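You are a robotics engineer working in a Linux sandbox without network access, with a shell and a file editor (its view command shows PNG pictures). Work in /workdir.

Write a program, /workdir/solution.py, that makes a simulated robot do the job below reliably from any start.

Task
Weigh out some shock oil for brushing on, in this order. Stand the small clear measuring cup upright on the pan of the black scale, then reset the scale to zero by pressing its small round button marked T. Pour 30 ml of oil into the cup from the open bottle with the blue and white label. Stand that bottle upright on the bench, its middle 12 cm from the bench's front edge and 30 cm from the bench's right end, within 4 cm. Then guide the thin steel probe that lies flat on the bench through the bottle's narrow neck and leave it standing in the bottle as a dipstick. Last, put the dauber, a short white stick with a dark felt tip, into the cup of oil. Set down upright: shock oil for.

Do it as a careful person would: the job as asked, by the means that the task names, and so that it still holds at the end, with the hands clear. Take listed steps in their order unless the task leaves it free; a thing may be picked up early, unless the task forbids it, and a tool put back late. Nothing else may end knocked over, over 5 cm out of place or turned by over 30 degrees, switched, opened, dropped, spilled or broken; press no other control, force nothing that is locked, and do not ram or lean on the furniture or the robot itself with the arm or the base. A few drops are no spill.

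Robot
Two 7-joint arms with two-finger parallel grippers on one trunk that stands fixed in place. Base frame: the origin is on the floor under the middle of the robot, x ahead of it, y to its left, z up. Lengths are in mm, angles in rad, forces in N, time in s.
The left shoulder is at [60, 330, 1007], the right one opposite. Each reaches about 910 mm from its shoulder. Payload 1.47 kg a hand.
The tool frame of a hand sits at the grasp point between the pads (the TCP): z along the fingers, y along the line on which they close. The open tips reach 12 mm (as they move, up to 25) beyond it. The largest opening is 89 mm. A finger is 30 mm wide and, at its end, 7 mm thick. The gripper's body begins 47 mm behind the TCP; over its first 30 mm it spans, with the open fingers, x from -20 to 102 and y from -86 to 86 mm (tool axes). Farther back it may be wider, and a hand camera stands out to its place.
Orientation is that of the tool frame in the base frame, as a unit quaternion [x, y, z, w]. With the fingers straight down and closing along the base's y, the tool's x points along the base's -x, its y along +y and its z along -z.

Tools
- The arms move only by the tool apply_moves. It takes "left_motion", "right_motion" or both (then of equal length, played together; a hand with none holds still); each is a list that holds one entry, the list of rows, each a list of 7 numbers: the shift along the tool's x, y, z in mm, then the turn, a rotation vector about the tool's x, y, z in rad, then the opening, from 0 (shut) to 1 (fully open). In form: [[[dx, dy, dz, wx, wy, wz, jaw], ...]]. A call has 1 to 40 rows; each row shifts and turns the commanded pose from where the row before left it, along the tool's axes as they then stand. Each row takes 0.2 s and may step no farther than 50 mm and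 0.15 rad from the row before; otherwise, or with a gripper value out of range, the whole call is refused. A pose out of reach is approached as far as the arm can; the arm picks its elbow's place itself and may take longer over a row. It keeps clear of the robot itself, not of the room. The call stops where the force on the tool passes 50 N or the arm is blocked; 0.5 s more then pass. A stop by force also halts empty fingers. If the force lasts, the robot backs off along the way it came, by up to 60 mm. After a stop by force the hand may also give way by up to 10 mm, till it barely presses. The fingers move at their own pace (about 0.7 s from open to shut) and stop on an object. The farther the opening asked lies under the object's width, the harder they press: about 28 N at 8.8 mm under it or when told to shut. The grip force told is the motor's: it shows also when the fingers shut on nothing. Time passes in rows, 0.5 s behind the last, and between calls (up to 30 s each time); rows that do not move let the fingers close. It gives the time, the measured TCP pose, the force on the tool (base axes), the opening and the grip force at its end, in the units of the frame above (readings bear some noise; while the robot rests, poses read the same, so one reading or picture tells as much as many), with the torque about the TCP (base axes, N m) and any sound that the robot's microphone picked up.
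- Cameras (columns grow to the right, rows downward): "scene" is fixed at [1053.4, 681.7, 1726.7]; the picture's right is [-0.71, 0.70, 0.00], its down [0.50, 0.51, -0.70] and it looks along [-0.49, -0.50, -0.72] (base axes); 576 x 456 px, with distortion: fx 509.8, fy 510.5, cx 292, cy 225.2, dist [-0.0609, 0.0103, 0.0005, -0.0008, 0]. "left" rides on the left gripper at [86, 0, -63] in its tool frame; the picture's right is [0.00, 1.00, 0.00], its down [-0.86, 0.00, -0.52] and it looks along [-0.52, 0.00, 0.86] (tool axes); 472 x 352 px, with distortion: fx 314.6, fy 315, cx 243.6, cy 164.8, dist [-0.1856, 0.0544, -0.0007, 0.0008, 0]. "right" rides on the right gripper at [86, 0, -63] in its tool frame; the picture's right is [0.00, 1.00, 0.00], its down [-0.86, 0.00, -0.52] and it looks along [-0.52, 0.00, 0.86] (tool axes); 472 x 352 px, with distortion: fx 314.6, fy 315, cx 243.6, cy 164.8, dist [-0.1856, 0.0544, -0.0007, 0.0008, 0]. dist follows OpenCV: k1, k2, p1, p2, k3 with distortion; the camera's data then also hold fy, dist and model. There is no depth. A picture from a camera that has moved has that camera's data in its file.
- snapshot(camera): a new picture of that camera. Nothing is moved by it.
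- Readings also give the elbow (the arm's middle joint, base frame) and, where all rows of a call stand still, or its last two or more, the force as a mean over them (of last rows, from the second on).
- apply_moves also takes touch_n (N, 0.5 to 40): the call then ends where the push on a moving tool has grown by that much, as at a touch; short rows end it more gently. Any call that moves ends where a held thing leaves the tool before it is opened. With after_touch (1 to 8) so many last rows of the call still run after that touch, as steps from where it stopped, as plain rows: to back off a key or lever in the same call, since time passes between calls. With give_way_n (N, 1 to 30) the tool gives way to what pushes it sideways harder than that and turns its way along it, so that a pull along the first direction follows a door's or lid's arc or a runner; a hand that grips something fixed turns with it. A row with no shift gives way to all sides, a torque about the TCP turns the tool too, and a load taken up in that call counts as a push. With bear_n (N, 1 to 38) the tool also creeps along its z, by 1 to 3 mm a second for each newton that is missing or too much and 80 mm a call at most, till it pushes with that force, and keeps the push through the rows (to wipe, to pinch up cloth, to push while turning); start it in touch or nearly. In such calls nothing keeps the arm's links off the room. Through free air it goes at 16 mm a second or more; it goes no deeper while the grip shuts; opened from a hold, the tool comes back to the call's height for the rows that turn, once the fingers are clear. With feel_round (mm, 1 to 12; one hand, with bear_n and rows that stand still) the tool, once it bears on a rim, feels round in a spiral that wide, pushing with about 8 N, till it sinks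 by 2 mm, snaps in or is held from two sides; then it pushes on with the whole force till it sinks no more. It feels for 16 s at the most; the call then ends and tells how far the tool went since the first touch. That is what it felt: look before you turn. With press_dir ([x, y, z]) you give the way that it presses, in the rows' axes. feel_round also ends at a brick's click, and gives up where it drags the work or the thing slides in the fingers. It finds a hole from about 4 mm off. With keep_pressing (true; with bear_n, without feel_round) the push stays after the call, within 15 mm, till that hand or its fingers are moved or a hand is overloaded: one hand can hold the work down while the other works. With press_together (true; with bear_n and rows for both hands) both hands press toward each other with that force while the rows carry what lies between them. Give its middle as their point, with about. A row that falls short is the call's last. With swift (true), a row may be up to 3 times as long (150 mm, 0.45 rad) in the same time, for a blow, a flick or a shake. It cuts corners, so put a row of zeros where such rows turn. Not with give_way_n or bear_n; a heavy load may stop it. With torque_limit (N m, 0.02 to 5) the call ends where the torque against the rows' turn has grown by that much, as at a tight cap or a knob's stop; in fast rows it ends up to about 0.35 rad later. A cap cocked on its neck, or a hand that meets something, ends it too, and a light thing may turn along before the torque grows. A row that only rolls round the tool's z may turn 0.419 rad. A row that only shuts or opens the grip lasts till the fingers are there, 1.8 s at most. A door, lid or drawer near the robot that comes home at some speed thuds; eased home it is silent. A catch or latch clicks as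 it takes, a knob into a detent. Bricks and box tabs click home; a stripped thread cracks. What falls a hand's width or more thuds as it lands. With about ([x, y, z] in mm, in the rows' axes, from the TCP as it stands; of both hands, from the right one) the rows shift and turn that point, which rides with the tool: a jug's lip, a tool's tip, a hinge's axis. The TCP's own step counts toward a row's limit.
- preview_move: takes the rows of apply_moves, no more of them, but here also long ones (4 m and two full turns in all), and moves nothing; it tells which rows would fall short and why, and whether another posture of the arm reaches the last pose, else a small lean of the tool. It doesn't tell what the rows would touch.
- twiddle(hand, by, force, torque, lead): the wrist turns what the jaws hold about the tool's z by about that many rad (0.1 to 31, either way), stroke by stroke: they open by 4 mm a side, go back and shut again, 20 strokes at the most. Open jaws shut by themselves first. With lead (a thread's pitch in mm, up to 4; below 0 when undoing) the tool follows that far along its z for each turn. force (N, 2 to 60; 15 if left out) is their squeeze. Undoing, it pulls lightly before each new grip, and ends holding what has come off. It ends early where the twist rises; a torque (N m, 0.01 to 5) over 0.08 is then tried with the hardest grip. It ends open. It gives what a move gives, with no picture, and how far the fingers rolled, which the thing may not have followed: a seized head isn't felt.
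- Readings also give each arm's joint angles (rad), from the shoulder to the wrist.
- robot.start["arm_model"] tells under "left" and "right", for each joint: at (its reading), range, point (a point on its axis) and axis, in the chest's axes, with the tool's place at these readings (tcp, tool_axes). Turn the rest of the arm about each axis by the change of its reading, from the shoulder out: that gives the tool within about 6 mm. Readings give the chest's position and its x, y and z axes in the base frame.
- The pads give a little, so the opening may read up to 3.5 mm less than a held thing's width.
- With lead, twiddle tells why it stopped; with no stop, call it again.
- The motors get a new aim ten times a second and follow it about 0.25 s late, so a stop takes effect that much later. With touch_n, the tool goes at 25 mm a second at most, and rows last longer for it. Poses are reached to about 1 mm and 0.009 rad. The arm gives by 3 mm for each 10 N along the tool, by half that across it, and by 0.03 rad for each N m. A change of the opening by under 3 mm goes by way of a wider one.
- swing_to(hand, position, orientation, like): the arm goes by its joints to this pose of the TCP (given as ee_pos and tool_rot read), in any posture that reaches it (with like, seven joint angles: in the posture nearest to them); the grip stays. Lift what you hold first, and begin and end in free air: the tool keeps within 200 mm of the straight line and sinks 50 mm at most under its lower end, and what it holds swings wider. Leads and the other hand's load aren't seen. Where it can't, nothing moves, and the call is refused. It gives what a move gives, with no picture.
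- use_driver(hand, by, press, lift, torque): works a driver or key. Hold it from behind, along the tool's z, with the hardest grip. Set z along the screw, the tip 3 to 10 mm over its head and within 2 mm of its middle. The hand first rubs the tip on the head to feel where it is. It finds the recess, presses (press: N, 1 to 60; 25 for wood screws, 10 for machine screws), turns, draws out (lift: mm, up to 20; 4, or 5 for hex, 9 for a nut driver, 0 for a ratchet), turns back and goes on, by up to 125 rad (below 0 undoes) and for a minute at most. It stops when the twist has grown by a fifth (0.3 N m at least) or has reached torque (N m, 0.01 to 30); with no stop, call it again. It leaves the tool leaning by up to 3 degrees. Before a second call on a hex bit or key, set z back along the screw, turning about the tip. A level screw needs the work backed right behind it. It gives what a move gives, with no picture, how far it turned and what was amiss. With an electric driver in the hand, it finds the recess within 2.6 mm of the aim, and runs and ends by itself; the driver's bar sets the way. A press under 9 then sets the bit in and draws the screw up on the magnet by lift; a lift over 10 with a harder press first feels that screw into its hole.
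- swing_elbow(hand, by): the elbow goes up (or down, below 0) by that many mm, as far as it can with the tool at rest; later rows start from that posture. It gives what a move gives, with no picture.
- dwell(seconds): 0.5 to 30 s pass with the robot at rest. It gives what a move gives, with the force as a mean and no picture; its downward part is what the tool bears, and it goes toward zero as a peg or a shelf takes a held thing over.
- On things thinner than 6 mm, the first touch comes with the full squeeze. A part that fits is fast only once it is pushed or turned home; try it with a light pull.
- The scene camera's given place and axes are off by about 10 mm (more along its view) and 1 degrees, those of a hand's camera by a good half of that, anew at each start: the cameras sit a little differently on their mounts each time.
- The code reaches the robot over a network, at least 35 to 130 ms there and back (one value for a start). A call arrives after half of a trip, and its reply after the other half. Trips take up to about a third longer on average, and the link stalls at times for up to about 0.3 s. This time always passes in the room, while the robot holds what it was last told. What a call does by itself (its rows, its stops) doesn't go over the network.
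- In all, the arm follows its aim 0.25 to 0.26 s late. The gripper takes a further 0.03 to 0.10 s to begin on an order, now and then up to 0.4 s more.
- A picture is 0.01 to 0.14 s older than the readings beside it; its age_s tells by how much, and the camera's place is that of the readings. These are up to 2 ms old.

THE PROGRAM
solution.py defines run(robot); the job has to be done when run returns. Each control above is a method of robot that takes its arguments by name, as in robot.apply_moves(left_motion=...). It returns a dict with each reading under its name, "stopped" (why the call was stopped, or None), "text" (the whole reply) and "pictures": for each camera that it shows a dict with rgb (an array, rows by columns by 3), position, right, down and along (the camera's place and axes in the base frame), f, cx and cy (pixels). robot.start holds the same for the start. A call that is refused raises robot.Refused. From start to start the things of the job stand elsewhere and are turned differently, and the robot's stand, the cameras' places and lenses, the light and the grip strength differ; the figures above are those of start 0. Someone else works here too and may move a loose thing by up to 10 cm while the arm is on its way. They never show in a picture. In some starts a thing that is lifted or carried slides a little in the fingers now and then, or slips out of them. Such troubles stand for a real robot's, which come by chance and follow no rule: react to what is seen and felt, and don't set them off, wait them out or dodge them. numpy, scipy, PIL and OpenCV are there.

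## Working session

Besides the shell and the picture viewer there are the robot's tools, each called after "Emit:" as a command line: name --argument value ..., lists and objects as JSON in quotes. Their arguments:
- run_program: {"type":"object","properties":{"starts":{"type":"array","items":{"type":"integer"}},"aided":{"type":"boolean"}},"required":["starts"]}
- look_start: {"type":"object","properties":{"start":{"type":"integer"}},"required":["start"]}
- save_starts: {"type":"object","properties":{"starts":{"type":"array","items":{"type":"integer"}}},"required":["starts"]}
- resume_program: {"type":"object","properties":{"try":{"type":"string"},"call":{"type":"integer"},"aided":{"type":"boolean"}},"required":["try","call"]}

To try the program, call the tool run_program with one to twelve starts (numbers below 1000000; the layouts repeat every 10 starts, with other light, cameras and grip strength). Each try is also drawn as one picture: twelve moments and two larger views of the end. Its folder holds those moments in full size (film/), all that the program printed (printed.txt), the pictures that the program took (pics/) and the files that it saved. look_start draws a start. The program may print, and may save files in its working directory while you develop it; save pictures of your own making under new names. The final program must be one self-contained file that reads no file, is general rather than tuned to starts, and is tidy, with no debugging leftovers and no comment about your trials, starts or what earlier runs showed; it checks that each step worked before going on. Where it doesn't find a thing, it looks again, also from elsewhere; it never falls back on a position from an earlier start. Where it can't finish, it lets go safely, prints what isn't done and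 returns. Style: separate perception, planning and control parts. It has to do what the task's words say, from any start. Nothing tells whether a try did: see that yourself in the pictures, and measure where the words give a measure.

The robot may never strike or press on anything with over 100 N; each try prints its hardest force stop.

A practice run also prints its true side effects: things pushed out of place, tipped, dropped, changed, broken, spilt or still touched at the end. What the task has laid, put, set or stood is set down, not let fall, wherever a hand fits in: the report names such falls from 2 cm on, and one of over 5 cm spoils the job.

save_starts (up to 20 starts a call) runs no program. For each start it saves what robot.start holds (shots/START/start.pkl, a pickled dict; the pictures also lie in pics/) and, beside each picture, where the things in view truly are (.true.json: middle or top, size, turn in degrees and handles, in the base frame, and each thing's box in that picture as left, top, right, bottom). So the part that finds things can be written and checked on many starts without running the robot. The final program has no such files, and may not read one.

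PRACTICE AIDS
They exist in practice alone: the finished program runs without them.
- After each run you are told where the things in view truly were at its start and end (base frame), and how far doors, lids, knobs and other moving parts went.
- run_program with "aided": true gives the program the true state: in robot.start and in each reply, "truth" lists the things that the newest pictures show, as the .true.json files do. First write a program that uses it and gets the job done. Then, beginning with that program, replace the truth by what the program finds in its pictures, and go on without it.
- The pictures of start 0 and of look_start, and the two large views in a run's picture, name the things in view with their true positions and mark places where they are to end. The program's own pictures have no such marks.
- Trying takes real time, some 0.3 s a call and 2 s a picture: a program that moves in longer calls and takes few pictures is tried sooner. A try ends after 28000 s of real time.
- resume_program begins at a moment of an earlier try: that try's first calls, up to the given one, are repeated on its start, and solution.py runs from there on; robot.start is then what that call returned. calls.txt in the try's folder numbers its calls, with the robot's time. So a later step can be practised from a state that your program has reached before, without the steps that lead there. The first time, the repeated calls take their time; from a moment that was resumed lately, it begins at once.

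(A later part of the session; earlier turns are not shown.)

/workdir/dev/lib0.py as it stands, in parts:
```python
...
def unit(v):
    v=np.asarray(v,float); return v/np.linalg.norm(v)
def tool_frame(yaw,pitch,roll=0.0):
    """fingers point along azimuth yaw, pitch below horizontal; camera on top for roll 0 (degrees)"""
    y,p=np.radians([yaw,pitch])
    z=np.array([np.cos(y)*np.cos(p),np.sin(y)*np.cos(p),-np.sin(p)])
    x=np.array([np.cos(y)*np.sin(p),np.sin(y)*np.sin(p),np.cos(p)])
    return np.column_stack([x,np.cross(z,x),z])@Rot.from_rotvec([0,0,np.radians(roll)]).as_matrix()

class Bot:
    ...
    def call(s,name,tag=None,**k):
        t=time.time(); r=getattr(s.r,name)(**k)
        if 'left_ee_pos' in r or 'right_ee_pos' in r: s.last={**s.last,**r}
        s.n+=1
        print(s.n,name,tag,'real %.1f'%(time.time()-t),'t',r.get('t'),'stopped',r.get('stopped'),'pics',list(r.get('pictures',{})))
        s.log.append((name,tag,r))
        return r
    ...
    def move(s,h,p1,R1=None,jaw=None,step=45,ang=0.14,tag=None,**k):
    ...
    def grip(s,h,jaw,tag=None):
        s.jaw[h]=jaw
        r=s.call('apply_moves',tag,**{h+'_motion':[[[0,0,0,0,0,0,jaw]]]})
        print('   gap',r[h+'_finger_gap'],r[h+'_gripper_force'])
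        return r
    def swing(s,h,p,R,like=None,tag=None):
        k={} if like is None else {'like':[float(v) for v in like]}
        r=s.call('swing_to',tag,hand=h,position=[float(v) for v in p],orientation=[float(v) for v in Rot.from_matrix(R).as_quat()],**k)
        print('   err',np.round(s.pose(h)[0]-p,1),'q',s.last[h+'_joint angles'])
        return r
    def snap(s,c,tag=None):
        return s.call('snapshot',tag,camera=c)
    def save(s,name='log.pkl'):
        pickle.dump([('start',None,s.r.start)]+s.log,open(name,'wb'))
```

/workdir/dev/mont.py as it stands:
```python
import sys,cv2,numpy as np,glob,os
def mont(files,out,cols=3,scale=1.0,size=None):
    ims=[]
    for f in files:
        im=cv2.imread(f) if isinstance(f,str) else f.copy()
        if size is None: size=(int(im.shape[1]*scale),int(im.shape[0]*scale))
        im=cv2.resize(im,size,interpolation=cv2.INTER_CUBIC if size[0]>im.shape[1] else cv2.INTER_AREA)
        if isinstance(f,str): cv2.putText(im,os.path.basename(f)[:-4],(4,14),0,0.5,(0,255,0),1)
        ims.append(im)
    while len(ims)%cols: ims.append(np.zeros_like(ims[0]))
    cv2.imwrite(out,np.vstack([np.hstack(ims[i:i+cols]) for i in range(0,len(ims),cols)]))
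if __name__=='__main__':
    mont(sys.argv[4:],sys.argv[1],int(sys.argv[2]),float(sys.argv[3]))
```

View /workdir/tmp/m.png

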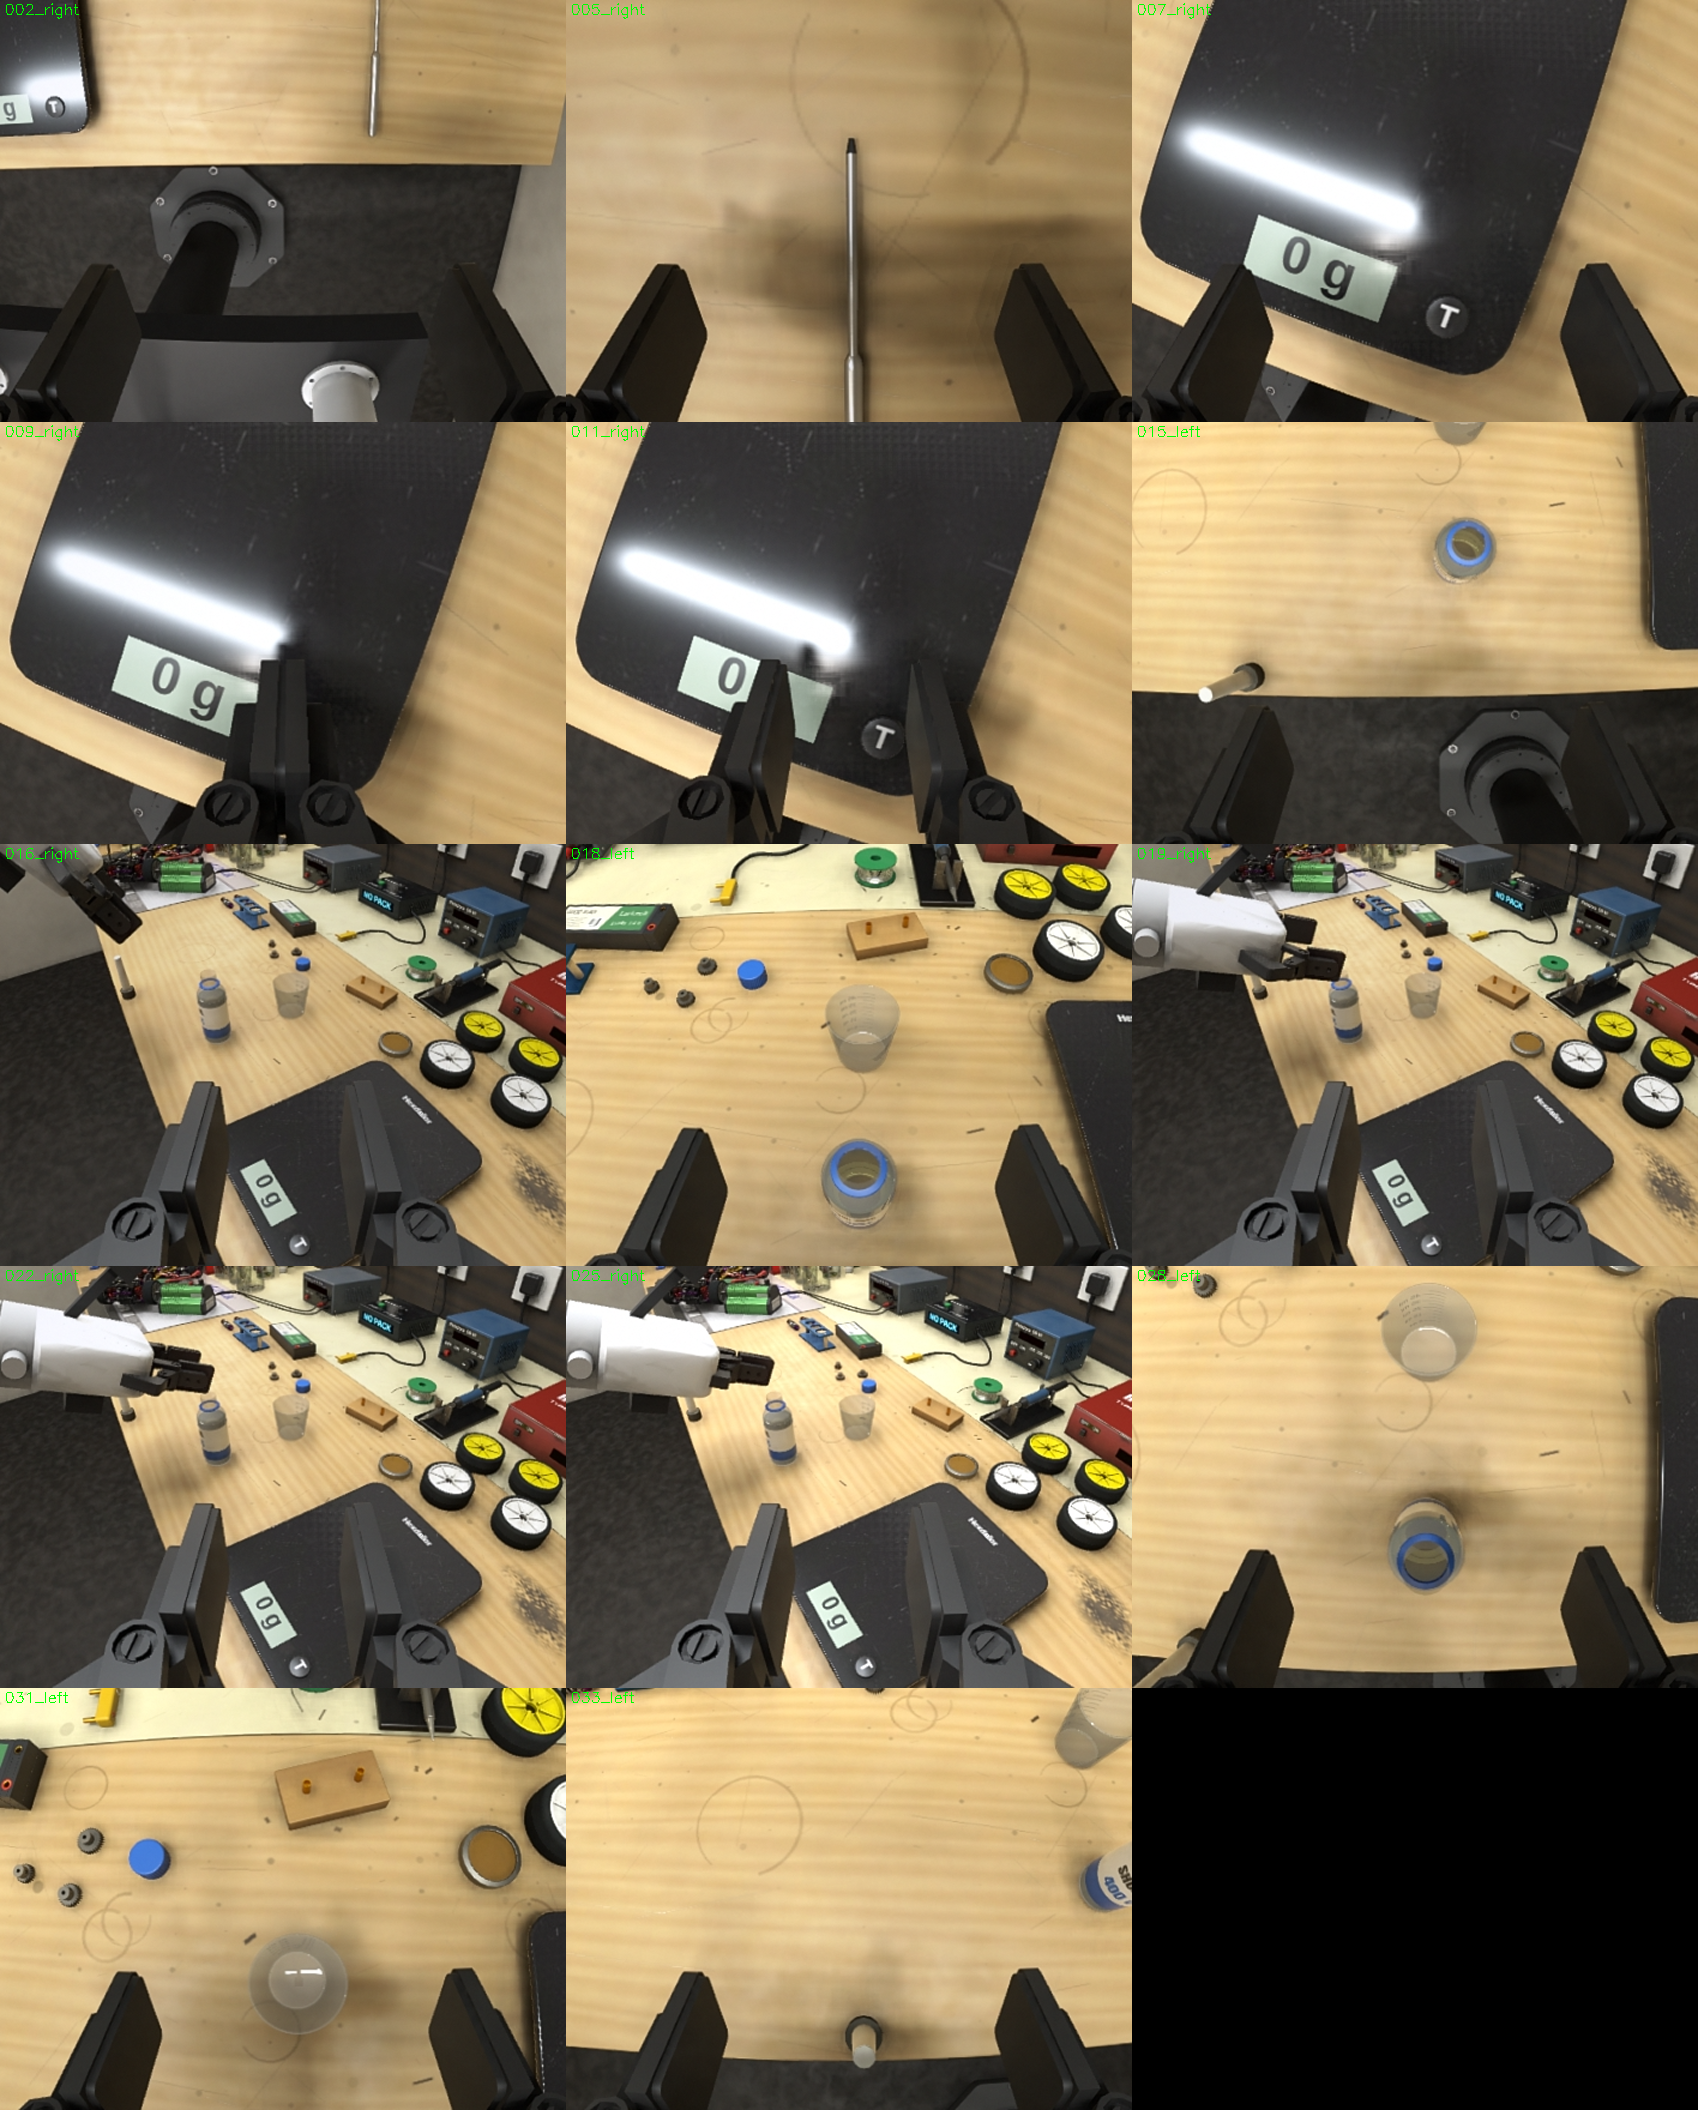

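```bash
cd /workdir && cat >> dev/lib0.py <<'EOF'

CAM_P=np.array([86.,0,-63]); CAM_A=np.array([-0.518,0,0.855])
def look_at(target,yaw,pitch,roll,dist,off=(0,0)):
    R=tool_frame(yaw,pitch,roll)
    down=np.array([-0.855,0,-0.518])
    ray=unit(CAM_A+off[0]*np.array([0,1,0])+off[1]*down)
    return np.asarray(target,float)-R@(CAM_P+dist*ray),R
EOF
cat > dev/e2.py <<'EOF'
def run(robot):
    b=Bot(robot)
    T={t['name']:t for t in robot.start['truth']}
    btn=np.array(T['kitchen scale tare button']['centre']); lcd=btn+[0,50,0]
    try:
        b.swing('right',[480,-150,1100],tool_frame(20,60))
        for a in [(30,50,0,300,(0,-0.2)),(60,25,0,200,(0.3,-0.25)),(0,60,0,190,(-0.3,-0.2)),(30,70,-60,200,(0.0,-0.2)),(30,60,60,220,(0.2,0.0)),(30,15,0,260,(-0.3,-0.2))]:
            b.move('right',*look_at(lcd,*a),tag='cal'); b.call('dwell',seconds=0.5); b.snap('right','cal')
        bot=np.array(T['shock oil bottle']['centre']); cup=np.array(T['measuring cup']['centre']); da=np.array(T['felt dauber']['centre'])
        b.move('right',[480,0,1050],tool_frame(60,10,0))
        b.move('right',*look_at(bot,60,-5,0,170,(0,-0.1)),tag='bottle'); b.call('dwell',seconds=0.5); b.snap('right','bottle')
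        b.move('right',[450,-250,1100],tool_frame(20,60))
        b.swing('left',[480,250,1100],tool_frame(-20,60))
        for a in [(-30,50,0,300,(0,-0.2)),(-60,25,0,200,(0.3,-0.25)),(0,60,0,190,(-0.3,-0.2)),(-30,70,-60,200,(0.0,-0.2)),(-30,60,60,220,(0.2,0.0)),(-30,15,0,260,(-0.3,-0.2))]:
            b.move('left',*look_at(lcd,*a),tag='cal'); b.call('dwell',seconds=0.5); b.snap('left','cal')
        b.move('left',[480,250,1080],tool_frame(0,20))
        b.move('left',*look_at(cup,0,20,0,210,(0,-0.1)),tag='cup'); b.call('dwell',seconds=0.5); b.snap('left','cup')
        b.move('left',[450,300,1080],tool_frame(0,20))
        b.move('left',*look_at(da,0,0,0,150,(0,-0.1)),tag='dauber'); b.call('dwell',seconds=0.5); b.snap('left','dauber')
    finally:
        b.save()
EOF
cat dev/lib0.py dev/e2.py > solution.py
```

```text
(no output)
```

Emit:
run_program --starts '[0]' --aided true

```text
start 0: the program ran to its end; ended at 68 s after 51 calls; force stops 1, the hardest at 50 N; side effects: none; picture: runs/004_start0/film.png
truly, at the start (base frame, mm): measuring cup middle [692.0, 233.0, 885.0], turned 98.0 degrees; kitchen scale pan top [638.0, 0.0, 878.0], turned -90.0 degrees; kitchen scale tare button middle [534.0, -55.0, 879.0], slid to -0.0 (shut 0.0, open 2.0); shock oil bottle middle [581.0, 236.0, 909.0], turned -122.0 degrees; bench front top [605.0, 100.0, 860.0], turned -90.0 degrees; steel probe middle [575.0, -320.0, 863.0], turned -90.0 degrees; shock oil top [581.0, 236.0, 864.0], turned -122.0 degrees; felt dauber middle [492.0, 402.0, 895.0], turned -155.0 degrees; kitchen scale middle [620.0, 0.0, 869.0], turned -90.0 degrees
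truly, at the end (base frame, mm): measuring cup middle [692.0, 233.0, 885.0], turned 98.0 degrees; kitchen scale pan top [638.0, 0.0, 878.0], turned -90.0 degrees; kitchen scale tare button middle [534.0, -55.0, 879.0], slid to -0.0 (shut 0.0, open 2.0); shock oil bottle middle [581.0, 236.0, 909.0], turned -121.0 degrees; bench front top [605.0, 100.0, 860.0], turned -90.0 degrees; steel probe middle [575.0, -320.0, 863.0], turned -90.0 degrees; shock oil top [581.0, 236.0, 864.0], turned -121.0 degrees; felt dauber middle [492.0, 402.0, 895.0], turned -155.0 degrees; pinion gear middle [747.0, 389.0, 865.0], turned -40.0 degrees; pinion gear middle [763.0, 428.0, 865.0], turned -90.0 degrees; oil bottle cap middle [770.0, 330.0, 867.0], turned -90.0 degrees; pinion gear middle [786.0, 378.0, 865.0], turned 10.0 degrees; steering wheel of the transmitter middle [811.0, -218.0, 1016.0], turned to -0.0 degrees (shut 0.0, open 35.0); kitchen scale middle [620.0, 0.0, 869.0], turned -90.0 degrees; sponge middle [770.0, -253.0, 876.0]; shock stand middle [780.0, 560.0, 877.0], turned -90.0 degrees
truly, parts that move: kitchen scale tare button slides from 0 (shut) to 2 (open) mm: -0 at the start, -0 to -0 on the way, -0 at the end; steering wheel of the transmitter turns from 0 (shut) to 35 (open) degrees: -0 at the start, -0 to -0 on the way, -0 at the end; throttle trigger slides from 0 (shut) to 12 (open) mm: -0 at the start, -0 to -0 on the way, -0 at the end; battery hatch turns from 0 (shut) to 150 (open) degrees: -0 at the start, -0 to -0 on the way, -0 at the end
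 stopped None pics ['left']
29 apply_moves cal real 3.2 t 40.1 stopped None pics []
   err [0.1 2.3 2.3] [-0.0016  0.0043  0.0045] q [-0.113, 0.042, 0.269, 2.48, 1.868, 0.824, -2.492] F [-0.6, -0.4, 0.0] gap 88.8
30 dwell None real 1.7 t 41.2 stopped None pics []
31 snapshot cal real 1.5 t None stopped None pics ['left']
32 apply_moves cal real 7.4 t 45.5 stopped None pics []
   err [ 0.5 -1.2 -2.1] [ 0.003   0.0003 -0.0033] q [2.217, 1.037, -1.637, 2.033, 0.922, 0.885, 0.276] F [-0.4, -0.3, -0.2] gap 88.8
33 dwell None real 1.4 t 46.7 stopped None pics []
34 snapshot cal real 1.4 t None stopped None pics ['left']
35 apply_moves cal real 2.4 t 48.3 stopped None pics []
   err [-0.9 -1.   0.9] [ 0.0013  0.0033 -0.0037] q [2.124, 0.852, -1.785, 2.053, 1.014, 1.098, 0.525] F [-0.4, -0.1, 0.6] gap 88.8
36 dwell None real 1.6 t 49.3 stopped None pics []
37 snapshot cal real 1.0 t None stopped None pics ['left']
38 apply_moves cal real 4.7 t 53.1 stopped None pics []
   err [-0.2 -0.7 -1.1] [-0.0032  0.0029  0.0004] q [2.208, 0.415, -1.674, 2.122, 0.661, 0.609, -1.398] F [-1.0, -0.1, -0.7] gap 88.8
39 dwell None real 2.0 t 54.1 stopped None pics []
40 snapshot cal real 1.0 t None stopped None pics ['left']
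41 apply_moves cal real 3.7 t 56.8 stopped None pics []
   err [-0.1  2.1 -0.4] [ 0.0006 -0.0045 -0.0039] q [2.882, 1.319, -1.487, 2.712, 3.053, 0.328, -1.599] F [-0.3, 0.7, 0.6] gap 88.8
42 dwell None real 1.1 t 57.8 stopped None pics []
43 snapshot cal real 0.9 t None stopped None pics ['left']
44 apply_moves None real 2.5 t 59.8 stopped None pics []
   err [-0.7 -0.7  3.3] [-0.0061  0.0081 -0.0018] q [2.618, 0.916, -2.21, 2.656, 2.121, 0.117, -1.419] F [-0.2, 0.0, -0.5] gap 88.8
45 apply_moves cup real 2.9 t 61.1 stopped None pics []
   err [ 0.6 -0.1 -3. ] [-0.0011  0.0037  0.0016] q [1.897, 1.203, -1.517, 2.477, 2.812, 0.511, -1.616] F [-1.0, -0.7, 0.1] gap 88.8
46 dwell None real 1.5 t 62.2 stopped None pics []
47 snapshot cup real 1.2 t None stopped None pics ['left']
48 apply_moves None real 2.4 t 64.0 stopped None pics []
   err [-0.9 -0.8 -0.2] [ 0.0056 -0.0063 -0.001 ] q [2.723, 1.026, -2.393, 2.826, 1.92, 0.187, -1.328] F [-0.1, -0.9, -0.1] gap 88.8
49 apply_moves dauber real 4.1 t 66.8 stopped None pics []
   err [ 4.  -8.1 14.7] [-0.0014 -0.0255 -0.0014] q [2.248, 0.115, -2.681, 3.149, 2.704, 1.478, -3.053] F [0.1, -0.2, 0.3] gap 88.8
50 dwell None real 1.8 t 67.8 stopped None pics []
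51 snapshot dauber real 1.0 t None stopped None pics ['left']
```

```bash
cd /workdir; grep -A1 -E "apply_moves|swing" runs/004_start0/printed.txt | cut -c1-220 | head -36; cd runs/004_start0/pics; python3 ../../../dev/mont.py /workdir/tmp/m.png 4 0.9 $(ls *.png | grep -v 000_ | grep -v scene)
```

```text
1 swing_to None real 4.2 t 3.1 stopped None pics []
   err [ 0.3 -0.2 -0.1] q [-0.583, -0.695, 0.766, 2.262, 0.686, 0.949, -0.447]
2 apply_moves cal real 1.6 t 4.2 stopped None pics []
   err [-0.4  1.2  0.6] [-0.0034 -0.0014  0.0014] q [-0.304, -0.841, 0.833, 2.515, 0.967, 0.689, -0.567] F [0.0, 0.2, 0.6] gap 88.8
--
5 apply_moves cal real 2.6 t 7.0 stopped None pics []
   err [ 0.5 -1.5 -0.9] [-0.0025  0.0003  0.0006] q [-0.26, -0.253, 0.649, 2.756, 2.149, 0.836, -2.499] F [0.3, -0.2, 0.1] gap 88.8
--
8 apply_moves cal real 3.5 t 10.4 stopped None pics []
   err [0.9 0.1 0.5] [ 0.0005 -0.0016 -0.0019] q [0.244, 0.274, 0.717, 1.866, 2.347, -0.883, -1.765] F [-0.3, -0.3, -0.5] gap 88.8
--
11 apply_moves cal real 4.8 t 14.5 stopped None pics []
   err [-4.9 -3.4 -3.2] [-0.032   0.0091  0.1523] q [-0.208, 1.251, 1.894, 1.658, 1.602, -1.648, -3.063] F [-0.1, -0.8, 0.4] gap 88.8
--
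14 apply_moves cal real 4.7 t 18.9 stopped None pics []
   err [-0.4  0.3 -1. ] [-0.0057  0.0006  0.0071] q [-0.211, 0.864, 1.569, 1.576, 1.873, -1.23, -1.176] F [-0.7, 0.3, -0.6] gap 88.8
--
17 apply_moves cal real 6.2 t 24.2 stopped None pics []
   err [ 1.1 -0.1  0.9] [ 0.0001 -0.0028 -0.0011] q [0.415, 0.346, -0.068, 3.007, -0.173, -1.52, -0.014] F [0.2, 0.1, -0.5] gap 88.8
--
20 apply_moves None real 1.9 t 26.8 stopped None pics []
   err [-2.4 -0.3 -2.2] [ 0.0013 -0.0052 -0.0027] q [0.34, 0.161, -0.051, 2.491, -0.89, -1.059, 0.386] F [-0.5, 0.5, 1.1] gap 88.8
21 apply_moves bottle real 2.2 t 28.4 stopped stopped in row 6 (right hand): the force on the tool passed its limit at 50 N (the readings are from after the stop); the commanded pose is now the measured one pics []
   err [-19.3 -58.7  60.3] [ 0.0028 -0.1069  0.    ] q [0.508, 0.742, 0.049, 2.136, -0.525, -1.306, 0.103] F [0.4, 0.7, -0.5] gap 88.8
--
24 apply_moves None real 5.0 t 32.9 stopped None pics []
   err [1.7 0.3 0.5] [-0.001   0.0042  0.0011] q [-0.304, -0.208, 0.333, 1.861, -2.876, -0.984, 2.742] F [-0.1, 0.6, 0.3] gap 88.8
25 swing_to None real 3.8 t 35.6 stopped None pics []
   err [ 0.5  0.  -0.1] q [-0.518, -0.654, 0.508, 2.339, 0.606, 0.953, -0.62]
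26 apply_moves cal real 3.7 t 37.4 stopped None pics []
   err [-0.4 -2.3 -0.2] [-0.0025 -0.0044  0.0005] q [-0.255, -0.784, 0.827, 2.505, 0.904, 0.639, -0.504] F [0.0, 0.9, -0.3] gap 88.8
--
29 apply_moves cal real 3.2 t 40.1 stopped None pics []
   err [0.1 2.3 2.3] [-0.0016  0.0043  0.0045] q [-0.113, 0.042, 0.269, 2.48, 1.868, 0.824, -2.492] F [-0.6, -0.4, 0.0] gap 88.8
--
32 apply_moves cal real 7.4 t 45.5 stopped None pics []
```

View /workdir/tmp/m.png

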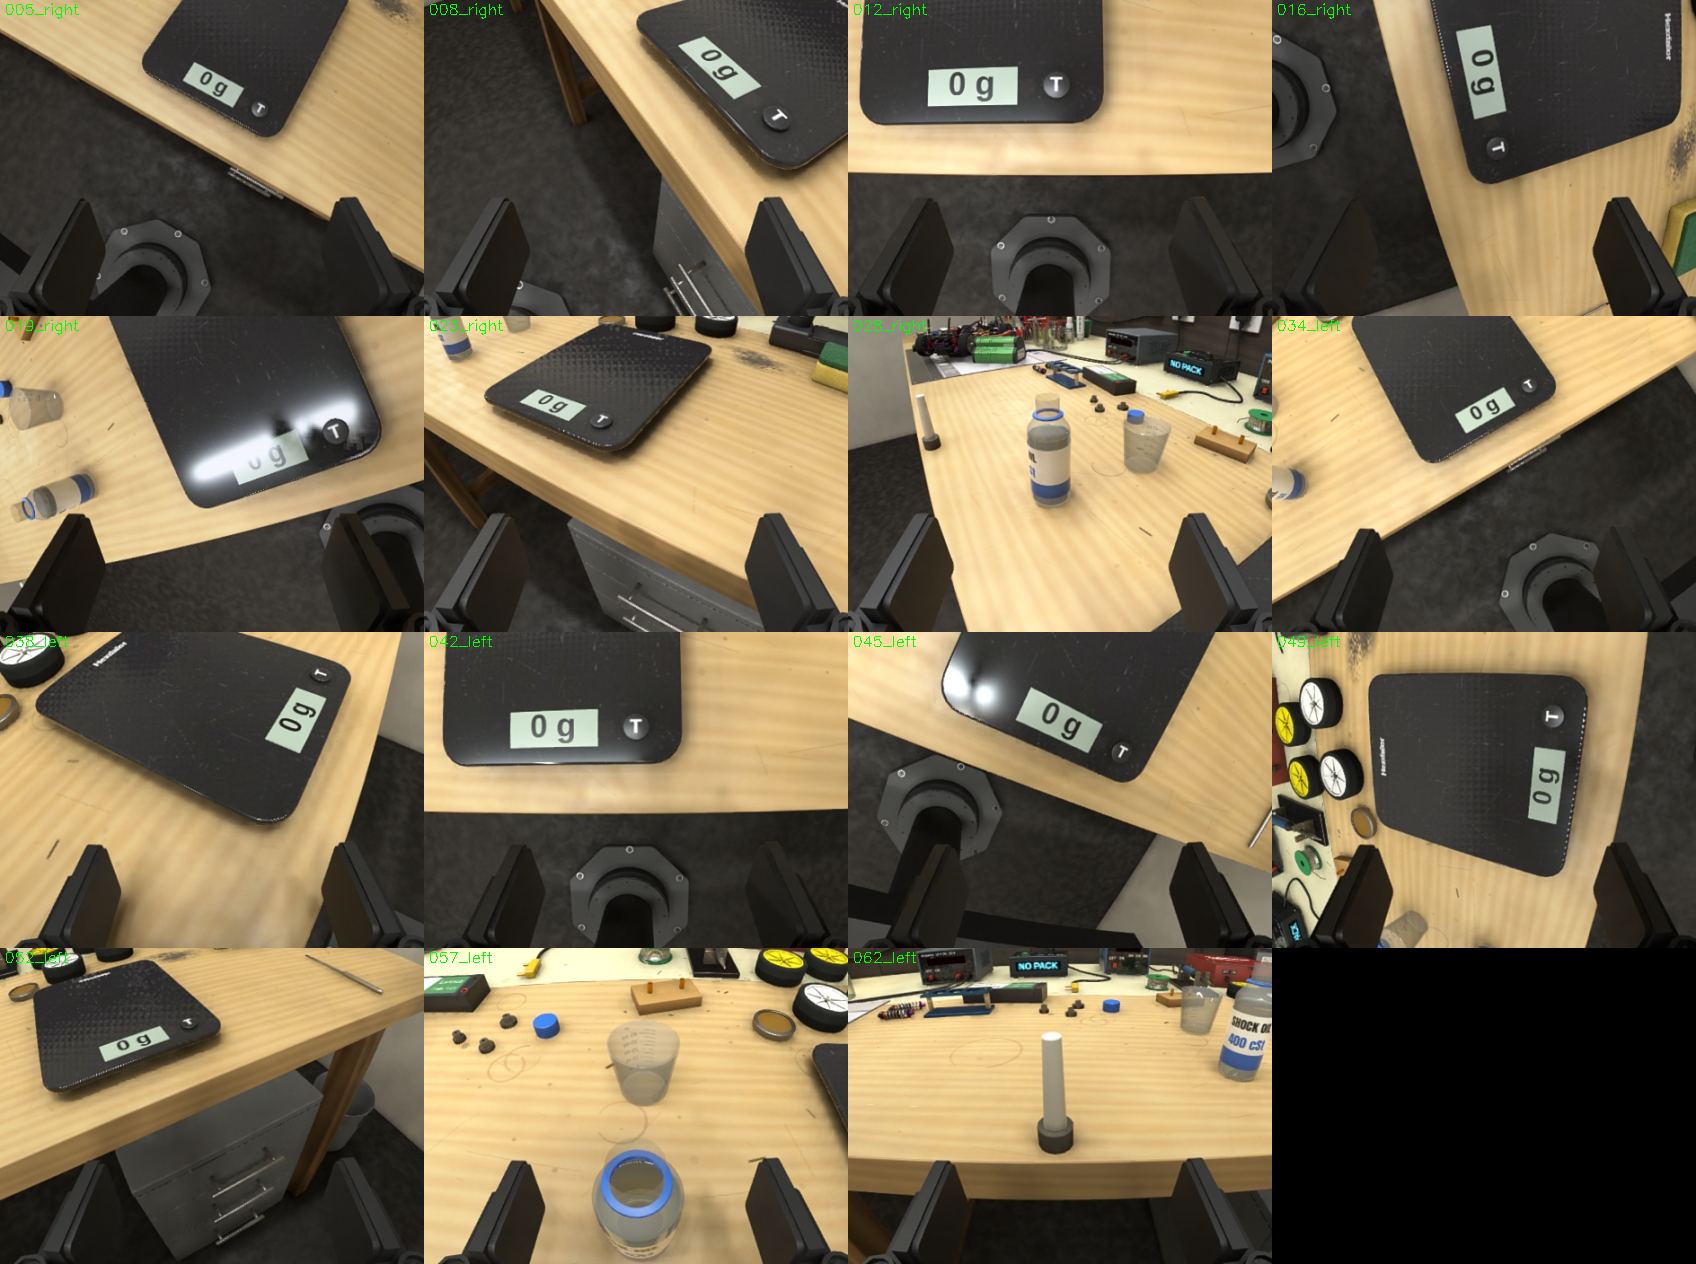

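```bash
cd /workdir && cat > dev/cam0.py <<'EOF'
import numpy as np, cv2, pickle
from scipy.spatial.transform import Rotation as Rot
from scipy import ndimage
from scipy.optimize import least_squares
class View:
    def __init__(s,pic,corr=None):
        s.pic=pic; s.rgb=pic['rgb']
        A=np.column_stack([pic['right'],pic['down'],pic['along']]); u,_,vt=np.linalg.svd(A)
        s.R0=u@vt; s.p0=np.array(pic['position'],float)
        s.f=np.array([pic['f'],pic.get('fy',pic['f'])]); s.c=np.array([pic['cx'],pic['cy']]); s.d=np.array(pic.get('dist',np.zeros(5)),float)
        s.correct(np.zeros(6) if corr is None else corr)
    def correct(s,c):
        s.p=s.p0+s.R0@c[:3]; s.R=s.R0@Rot.from_rotvec(c[3:6]).as_matrix()
    def project(s,P):
        q=(np.asarray(P,float)-s.p)@s.R
        x,y=q[...,0]/q[...,2],q[...,1]/q[...,2]; r2=x*x+y*y; k1,k2,p1,p2,k3=s.d
        g=1+r2*(k1+r2*(k2+r2*k3))
        return np.stack([x*g+2*p1*x*y+p2*(r2+2*x*x),y*g+p1*(r2+2*y*y)+2*p2*x*y],-1)*s.f+s.c
    def ray(s,uv):
        K=np.array([[s.f[0],0,s.c[0]],[0,s.f[1],s.c[1]],[0,0,1]])
        n=cv2.undistortPointsIter(np.asarray(uv,float).reshape(-1,1,2),K,s.d,None,None,(3,30,1e-8)).reshape(-1,2)
        d=np.c_[n,np.ones(len(n))]@s.R.T
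        return d/np.linalg.norm(d,axis=1,keepdims=True)
    def on_plane(s,uv,z):
        d=s.ray(uv); return s.p+d*((z-s.p[2])/d[:,2:3])
    def sample(s,P,img=None):
        uv=s.project(P).astype(np.float32); img=s.rgb if img is None else img
        return cv2.remap(img,uv[...,0],uv[...,1],cv2.INTER_CUBIC)
def pics(run,tag=None):
    out=[]
    for n,t,r in pickle.load(open(f'/workdir/runs/{run}/log.pkl','rb')):
        if n=='snapshot' and (tag is None or t==tag):
            for c,p in r['pictures'].items(): out.append((c,t,p))
    return out
EOF
cat > dev/t_cal.py <<'EOF'
from cam0 import *
import sys
def edgepts(v,cx,cy,z,yaw,W,H):
    g=v.rgb.astype(np.float32).mean(2)
    c,s=np.cos(yaw),np.sin(yaw); ax=np.array([c,s,0]); ay=np.array([-s,c,0]); C=np.array([cx,cy,z])
    out=[]
    for k,(n,t,h,L) in enumerate([(ax,ay,H/2,W/2),(-ax,ay,H/2,W/2),(ay,ax,W/2,H/2),(-ay,ax,W/2,H/2)]):
        ts=np.linspace(-0.85,0.85,15)*L
        P=C+n*h+ts[:,None]*t
        a=v.project(P); tt=v.project(P+t)-a; tt/=np.linalg.norm(tt,axis=1,keepdims=True); nn=np.c_[-tt[:,1],tt[:,0]]
        nn*=np.sign(np.sum(nn*(v.project(P+n)-a),1))[:,None]
        o=np.arange(-5,5.01,0.25)
        S=a[:,None]+o[None,:,None]*nn[:,None]
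        pr=ndimage.map_coordinates(g,[S[...,1],S[...,0]],order=3)
        d=-ndimage.gaussian_filter1d(pr,3,axis=1,order=1)
        for i in range(len(P)):
            j=np.argmax(d[i,1:-1])+1; dd=0.5*(d[i,j-1]-d[i,j+1])/(d[i,j-1]-2*d[i,j]+d[i,j+1])
            out.append((k,*(a[i]+nn[i]*(o[j]+dd*0.25))))
    return np.array(out)
def coarse(v,z=878):
    xs=np.arange(470,600,0.5); ys=np.arange(-80,80,0.5)
    P=np.stack([*np.meshgrid(xs,ys,indexing='ij'),np.full((len(xs),len(ys)),z)],-1)
    im=v.sample(P).astype(int)
    m=((im[...,1]>im[...,0]+5)&(im[...,1]>130)&(im[...,1]>im[...,2]+5)).astype(np.uint8)
    n,l,st,_=cv2.connectedComponentsWithStats(m); k=1+np.argmax(st[1:,4])
    (a,b),(w,h),ang=cv2.minAreaRect(np.argwhere(l==k).astype(np.float32))
    return 470+a/2,-80+b/2,sorted((w/2,h/2))
for hand in ('right','left'):
    V=[View(p) for c,t,p in pics('004_start0','cal') if c==hand]
    if hand=='right': V.pop(4)
    E=[]
    for v in V:
        x,y,(h,w)=coarse(v); print(hand,x,y,h,w); E.append(edgepts(v,x,y,878,0,w,h))
    def res(q):
        out=[]
        for v,e in zip(V,E):
            v.correct(np.r_[q[:3],q[3:6]/100]); P=v.on_plane(e[:,1:],q[8])[:,:2]-q[6:8]
            c,s=np.cos(q[9]),np.sin(q[9]); a=P@[c,s]; b=P@[-s,c]; k=e[:,0]
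            out.append(np.select([k==0,k==1,k==2,k==3],[a-q[10]/2,-a-q[10]/2,b-q[11]/2,-b-q[11]/2]))
        return np.concatenate(out)
    r=least_squares(res,[0,0,0,0,0,0,535,-5,878,0,24,56],loss='soft_l1',f_scale=0.2)
    cov=np.linalg.inv(r.jac.T@r.jac)*0.15**2
    print(np.round(r.x,2),'rms',np.std(r.fun)); print(' sd',np.round(np.sqrt(np.diag(cov)),2))
    print(np.round(r.fun.reshape(len(V),4,-1).mean(2),2))
    np.save(f'/workdir/tmp/corr0_{hand}.npy',np.r_[r.x[:3],r.x[3:6]/100])
EOF
cd dev; python3 t_cal.py
```

```text
right 539.25 8.0 24.5 61.0
right 539.25 10.5 25.5 64.0
right 540.5 5.75 25.0 61.5
right 532.0 8.25 23.999996185302734 59.49999237060547
right 540.5 12.75 26.0 63.5
[ 3.1400e+00  4.1500e+00  3.8100e+00 -7.3000e-01 -4.0000e-02  5.7000e-01
  5.3459e+02  1.1200e+00  8.7771e+02 -0.0000e+00  2.4220e+01  6.0230e+01] rms 0.11071497038196179
 sd [0.08 0.07 0.08 0.03 0.03 0.03 0.03 0.04 0.03 0.   0.03 0.04]
[[-0.04  0.07  0.11 -0.02]
 [ 0.05 -0.11 -0.08  0.01]
 [-0.03  0.04  0.01 -0.06]
 [-0.06  0.1  -0.02 -0.07]
 [ 0.11 -0.15 -0.02  0.17]]
left 535.3473052978516 -1.0771408081054688 24.618698120117188 60.12214660644531
left 535.0 -0.25 24.0 60.5
left 532.5 -2.0 24.0 59.0
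left 533.690113067627 -0.747314453125 23.891996383666992 58.83218765258789
left 534.9344253540039 -1.2539443969726562 23.848134994506836 58.77665710449219
left 532.7978210449219 -1.482330322265625 24.841915130615234 59.82371139526367
[-1.0000e-01 -3.6500e+00 -5.0400e+00 -1.8800e+00 -2.9000e-01  1.2100e+00
  5.3429e+02 -2.1000e-01  8.7852e+02 -0.0000e+00  2.4320e+01  6.0420e+01] rms 0.2790646790588221
 sd [0.09 0.07 0.13 0.03 0.03 0.03 0.03 0.05 0.04 0.   0.03 0.04]
[[ 0.09 -0.07  0.06  0.02]
 [-0.23  0.22 -0.13  0.1 ]
 [-0.05 -0.05 -0.13 -0.05]
 [-0.01 -0.04  0.08 -0.11]
 [ 0.26 -0.17  0.18  0.01]
 [-0.06 -0.08 -0.03  0.02]]
```

```bash
cd /workdir/dev && cat > t_prof.py <<'EOF'
from cam0 import *
def side(v,c,half,z0,z1,s=8):
    d=np.array([c[0],c[1],0])-v.p; d[2]=0; d/=np.linalg.norm(d); t=np.array([d[1],-d[0],0])
    a=np.arange(-half,half,1/s); z=np.arange(z1,z0,-1/s)
    P=np.array([c[0],c[1],860])+a[None,:,None]*t+z[:,None,None]*np.array([0,0,1.])
    im=v.sample(P)[...,::-1].copy()
    for zz in range(0,int(z1),10):
        y=int((z1-zz)*s); cv2.line(im,(0,y),(25,y),(0,0,255),1); cv2.putText(im,str(zz),(0,y-2),0,0.45,(0,0,255),1)
        for aa in range(-30,31,5): cv2.circle(im,(int((aa+half)*s),y),1,(0,0,255),-1)
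    return im
cr=np.load('../tmp/corr0_right.npy'); cl=np.load('../tmp/corr0_left.npy')
vb=View(pics('004_start0','bottle')[0][2],cr); vd=View(pics('004_start0','dauber')[0][2],cl)
print(vb.p,vd.p)
cv2.imwrite('../tmp/m.png',np.hstack([side(vb,(581,236),35,-20,115),side(vb,(692,233),35,-20,115),side(vd,(492,402),35,-20,115)]))
EOF
python3 t_prof.py
```

```text
[ 490.13086216   47.60687999 1029.66756328] [360.51948551 393.90251952 981.88562363]
```

View /workdir/tmp/m.png

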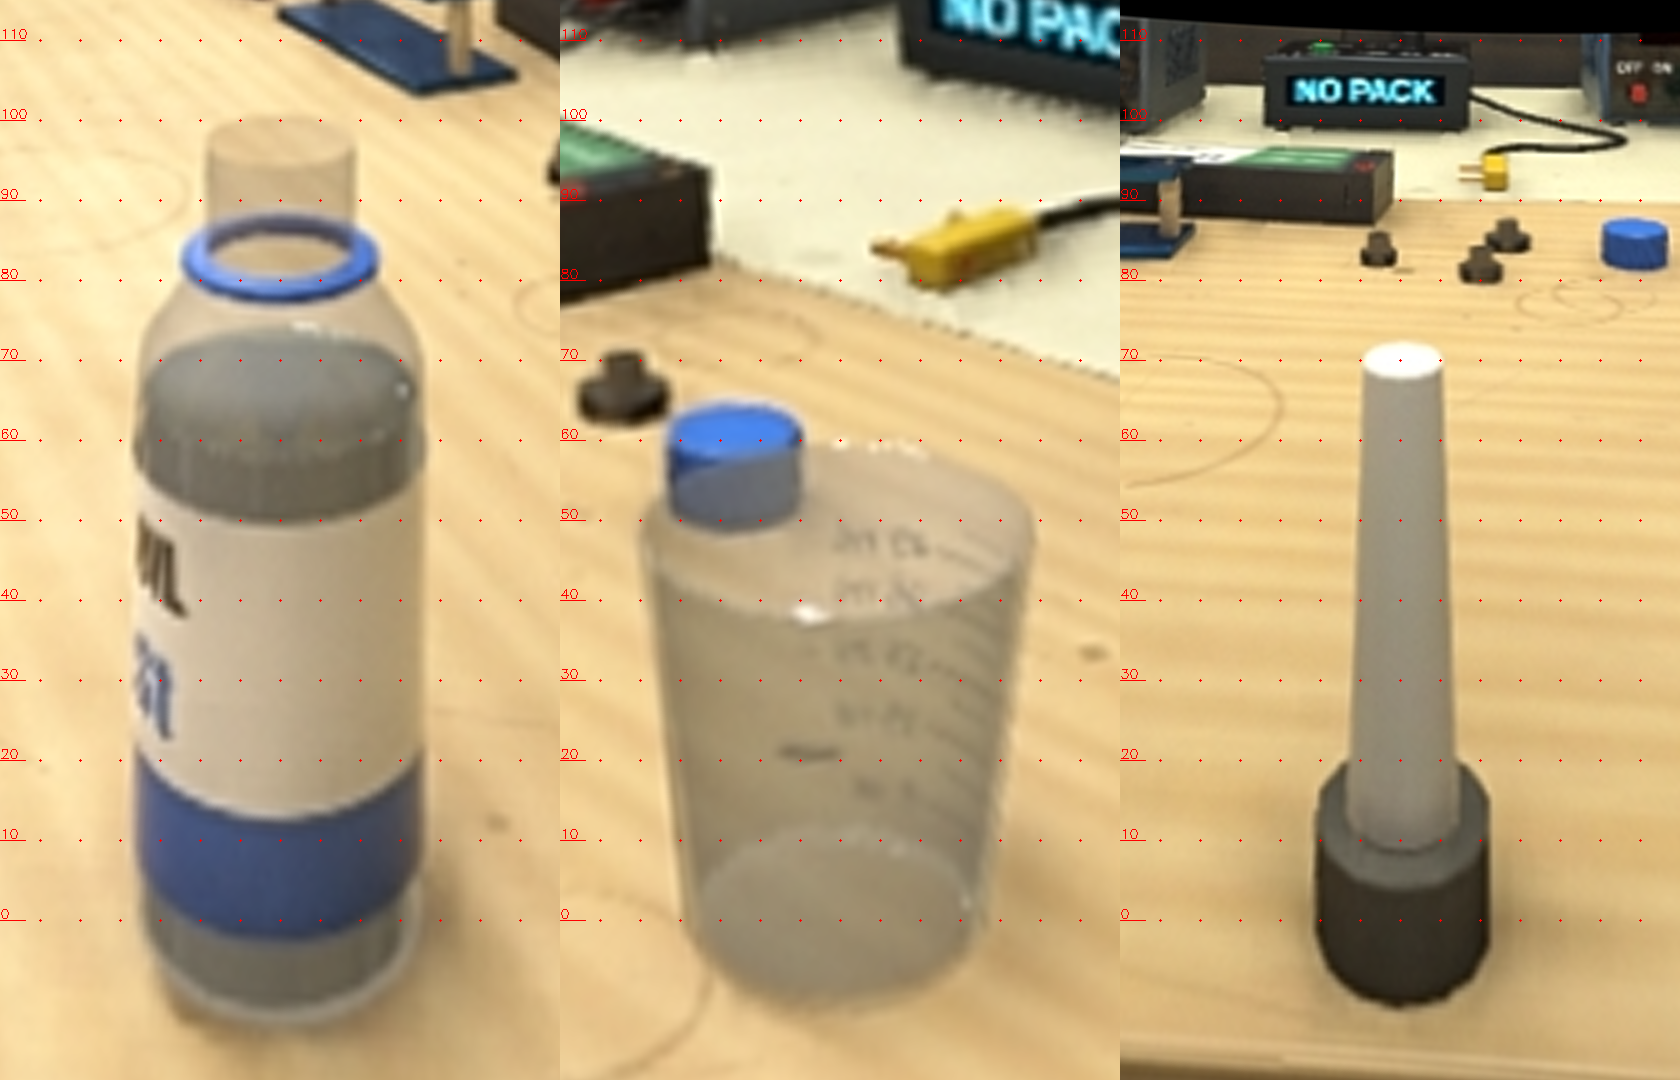

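```bash
mkdir -p /workdir/dev/src && cd /workdir/dev && cat > t_probe.py <<'EOF'
from cam0 import *
cr=np.load('../tmp/corr0_right.npy')
P=[p for c,t,p in pics('003_start0') if c=='right']
ims=[]
for p in P[:2]:
    v=View(p,cr); s=8
    xs=np.arange(490,660,1/s); ys=np.arange(-335,-305,1/s)
    X,Y=np.meshgrid(xs,ys); im=v.sample(np.stack([X,Y,np.full_like(X,863)],-1))[...,::-1].copy()
    for x in range(490,660,10): cv2.putText(im,str(x),((x-490)*s,12),0,0.4,(0,0,255),1); cv2.line(im,((x-490)*s,14),((x-490)*s,60),(0,0,255),1)
    for y in range(-335,-305,5): cv2.line(im,(0,(y+335)*s),(30,(y+335)*s),(0,0,255),1)
    ims.append(im)
# hand from the side
cl=np.load('../tmp/corr0_left.npy')
log=pickle.load(open('/workdir/runs/003_start0/log.pkl','rb'))
row=[]
for i in (17,19,22):
    im=log[i][2]['pictures']['right']['rgb'][:150,:220,::-1]
    row.append(cv2.resize(im,(453,309),interpolation=cv2.INTER_CUBIC))
r=np.hstack(row); ims.append(cv2.resize(r,(ims[0].shape[1],309)))
cv2.imwrite('../tmp/m.png',np.vstack(ims))
EOF
python3 t_probe.py
```

```text
(no output)
```

View /workdir/tmp/m.png

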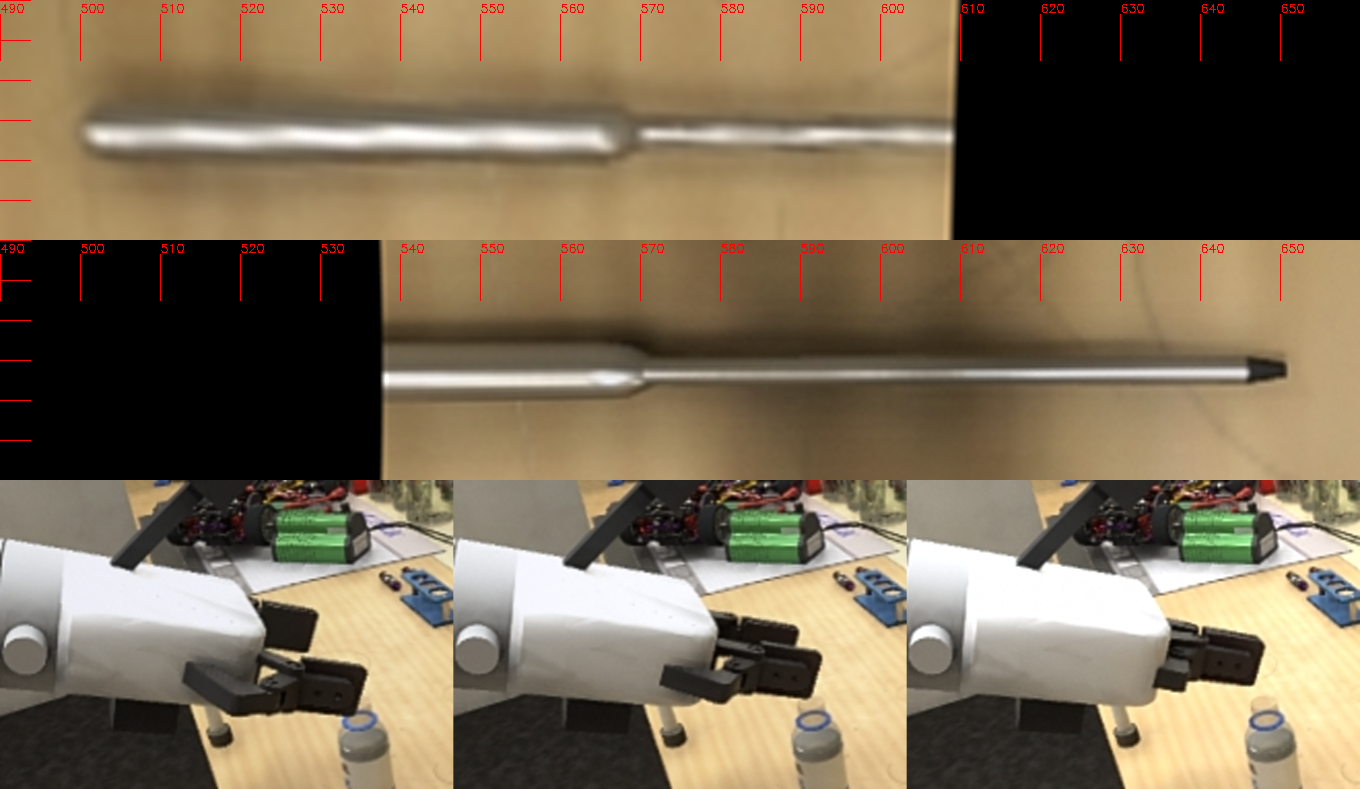

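```bash
cd /workdir && cat > dev/e3.py <<'EOF'
def run(robot):
    b=Bot(robot)
    try:
        b.swing('right',[500,-200,1150],tool_frame(20,60))
        b.swing('left',[600,150,1100],tool_frame(0,0),like=[0,0,0,2.2,0,-0.8,0])
        c=np.array([480,150,1100.])
        b.swing('right',*look_at(c,90,-15,0,400,(0,-0.15)),like=[0,0,0,2.0,1.5,1.0,-1.5])
        def s(tag):
            b.call('dwell',seconds=0.5); b.snap('right',tag); b.snap('left',tag)
        s('side')
        b.grip('left',0.4); s('side')
        b.grip('left',0.0); s('side')
        b.move('left',[600,150,1100],tool_frame(0,0,90)); s('top')
        b.grip('left',0.4); s('top')
        b.grip('left',1.0); s('top')
        b.move('left',[600,150,1100],tool_frame(0,0,-90)); s('bottom')
        b.move('left',[600,150,1100],tool_frame(0,45,0))
        for i in range(4):
            for sgn in (1,-1):
                r=b.call('apply_moves',left_motion=[[[0,sgn*40,0,0,0,0,1]]*3]); print(r['left_ee_pos'])
        for i in range(3):
            r=b.call('dwell',seconds=0.5); print(r['left_ee_pos'])
        for i in range(6):
            r=b.call('apply_moves',left_motion=[[[0,0.5,0,0,0,0,1]]]); print(r['left_ee_pos'])
    finally:
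        b.save()
EOF
cat dev/lib0.py dev/e3.py > solution.py
```

```text
(no output)
```

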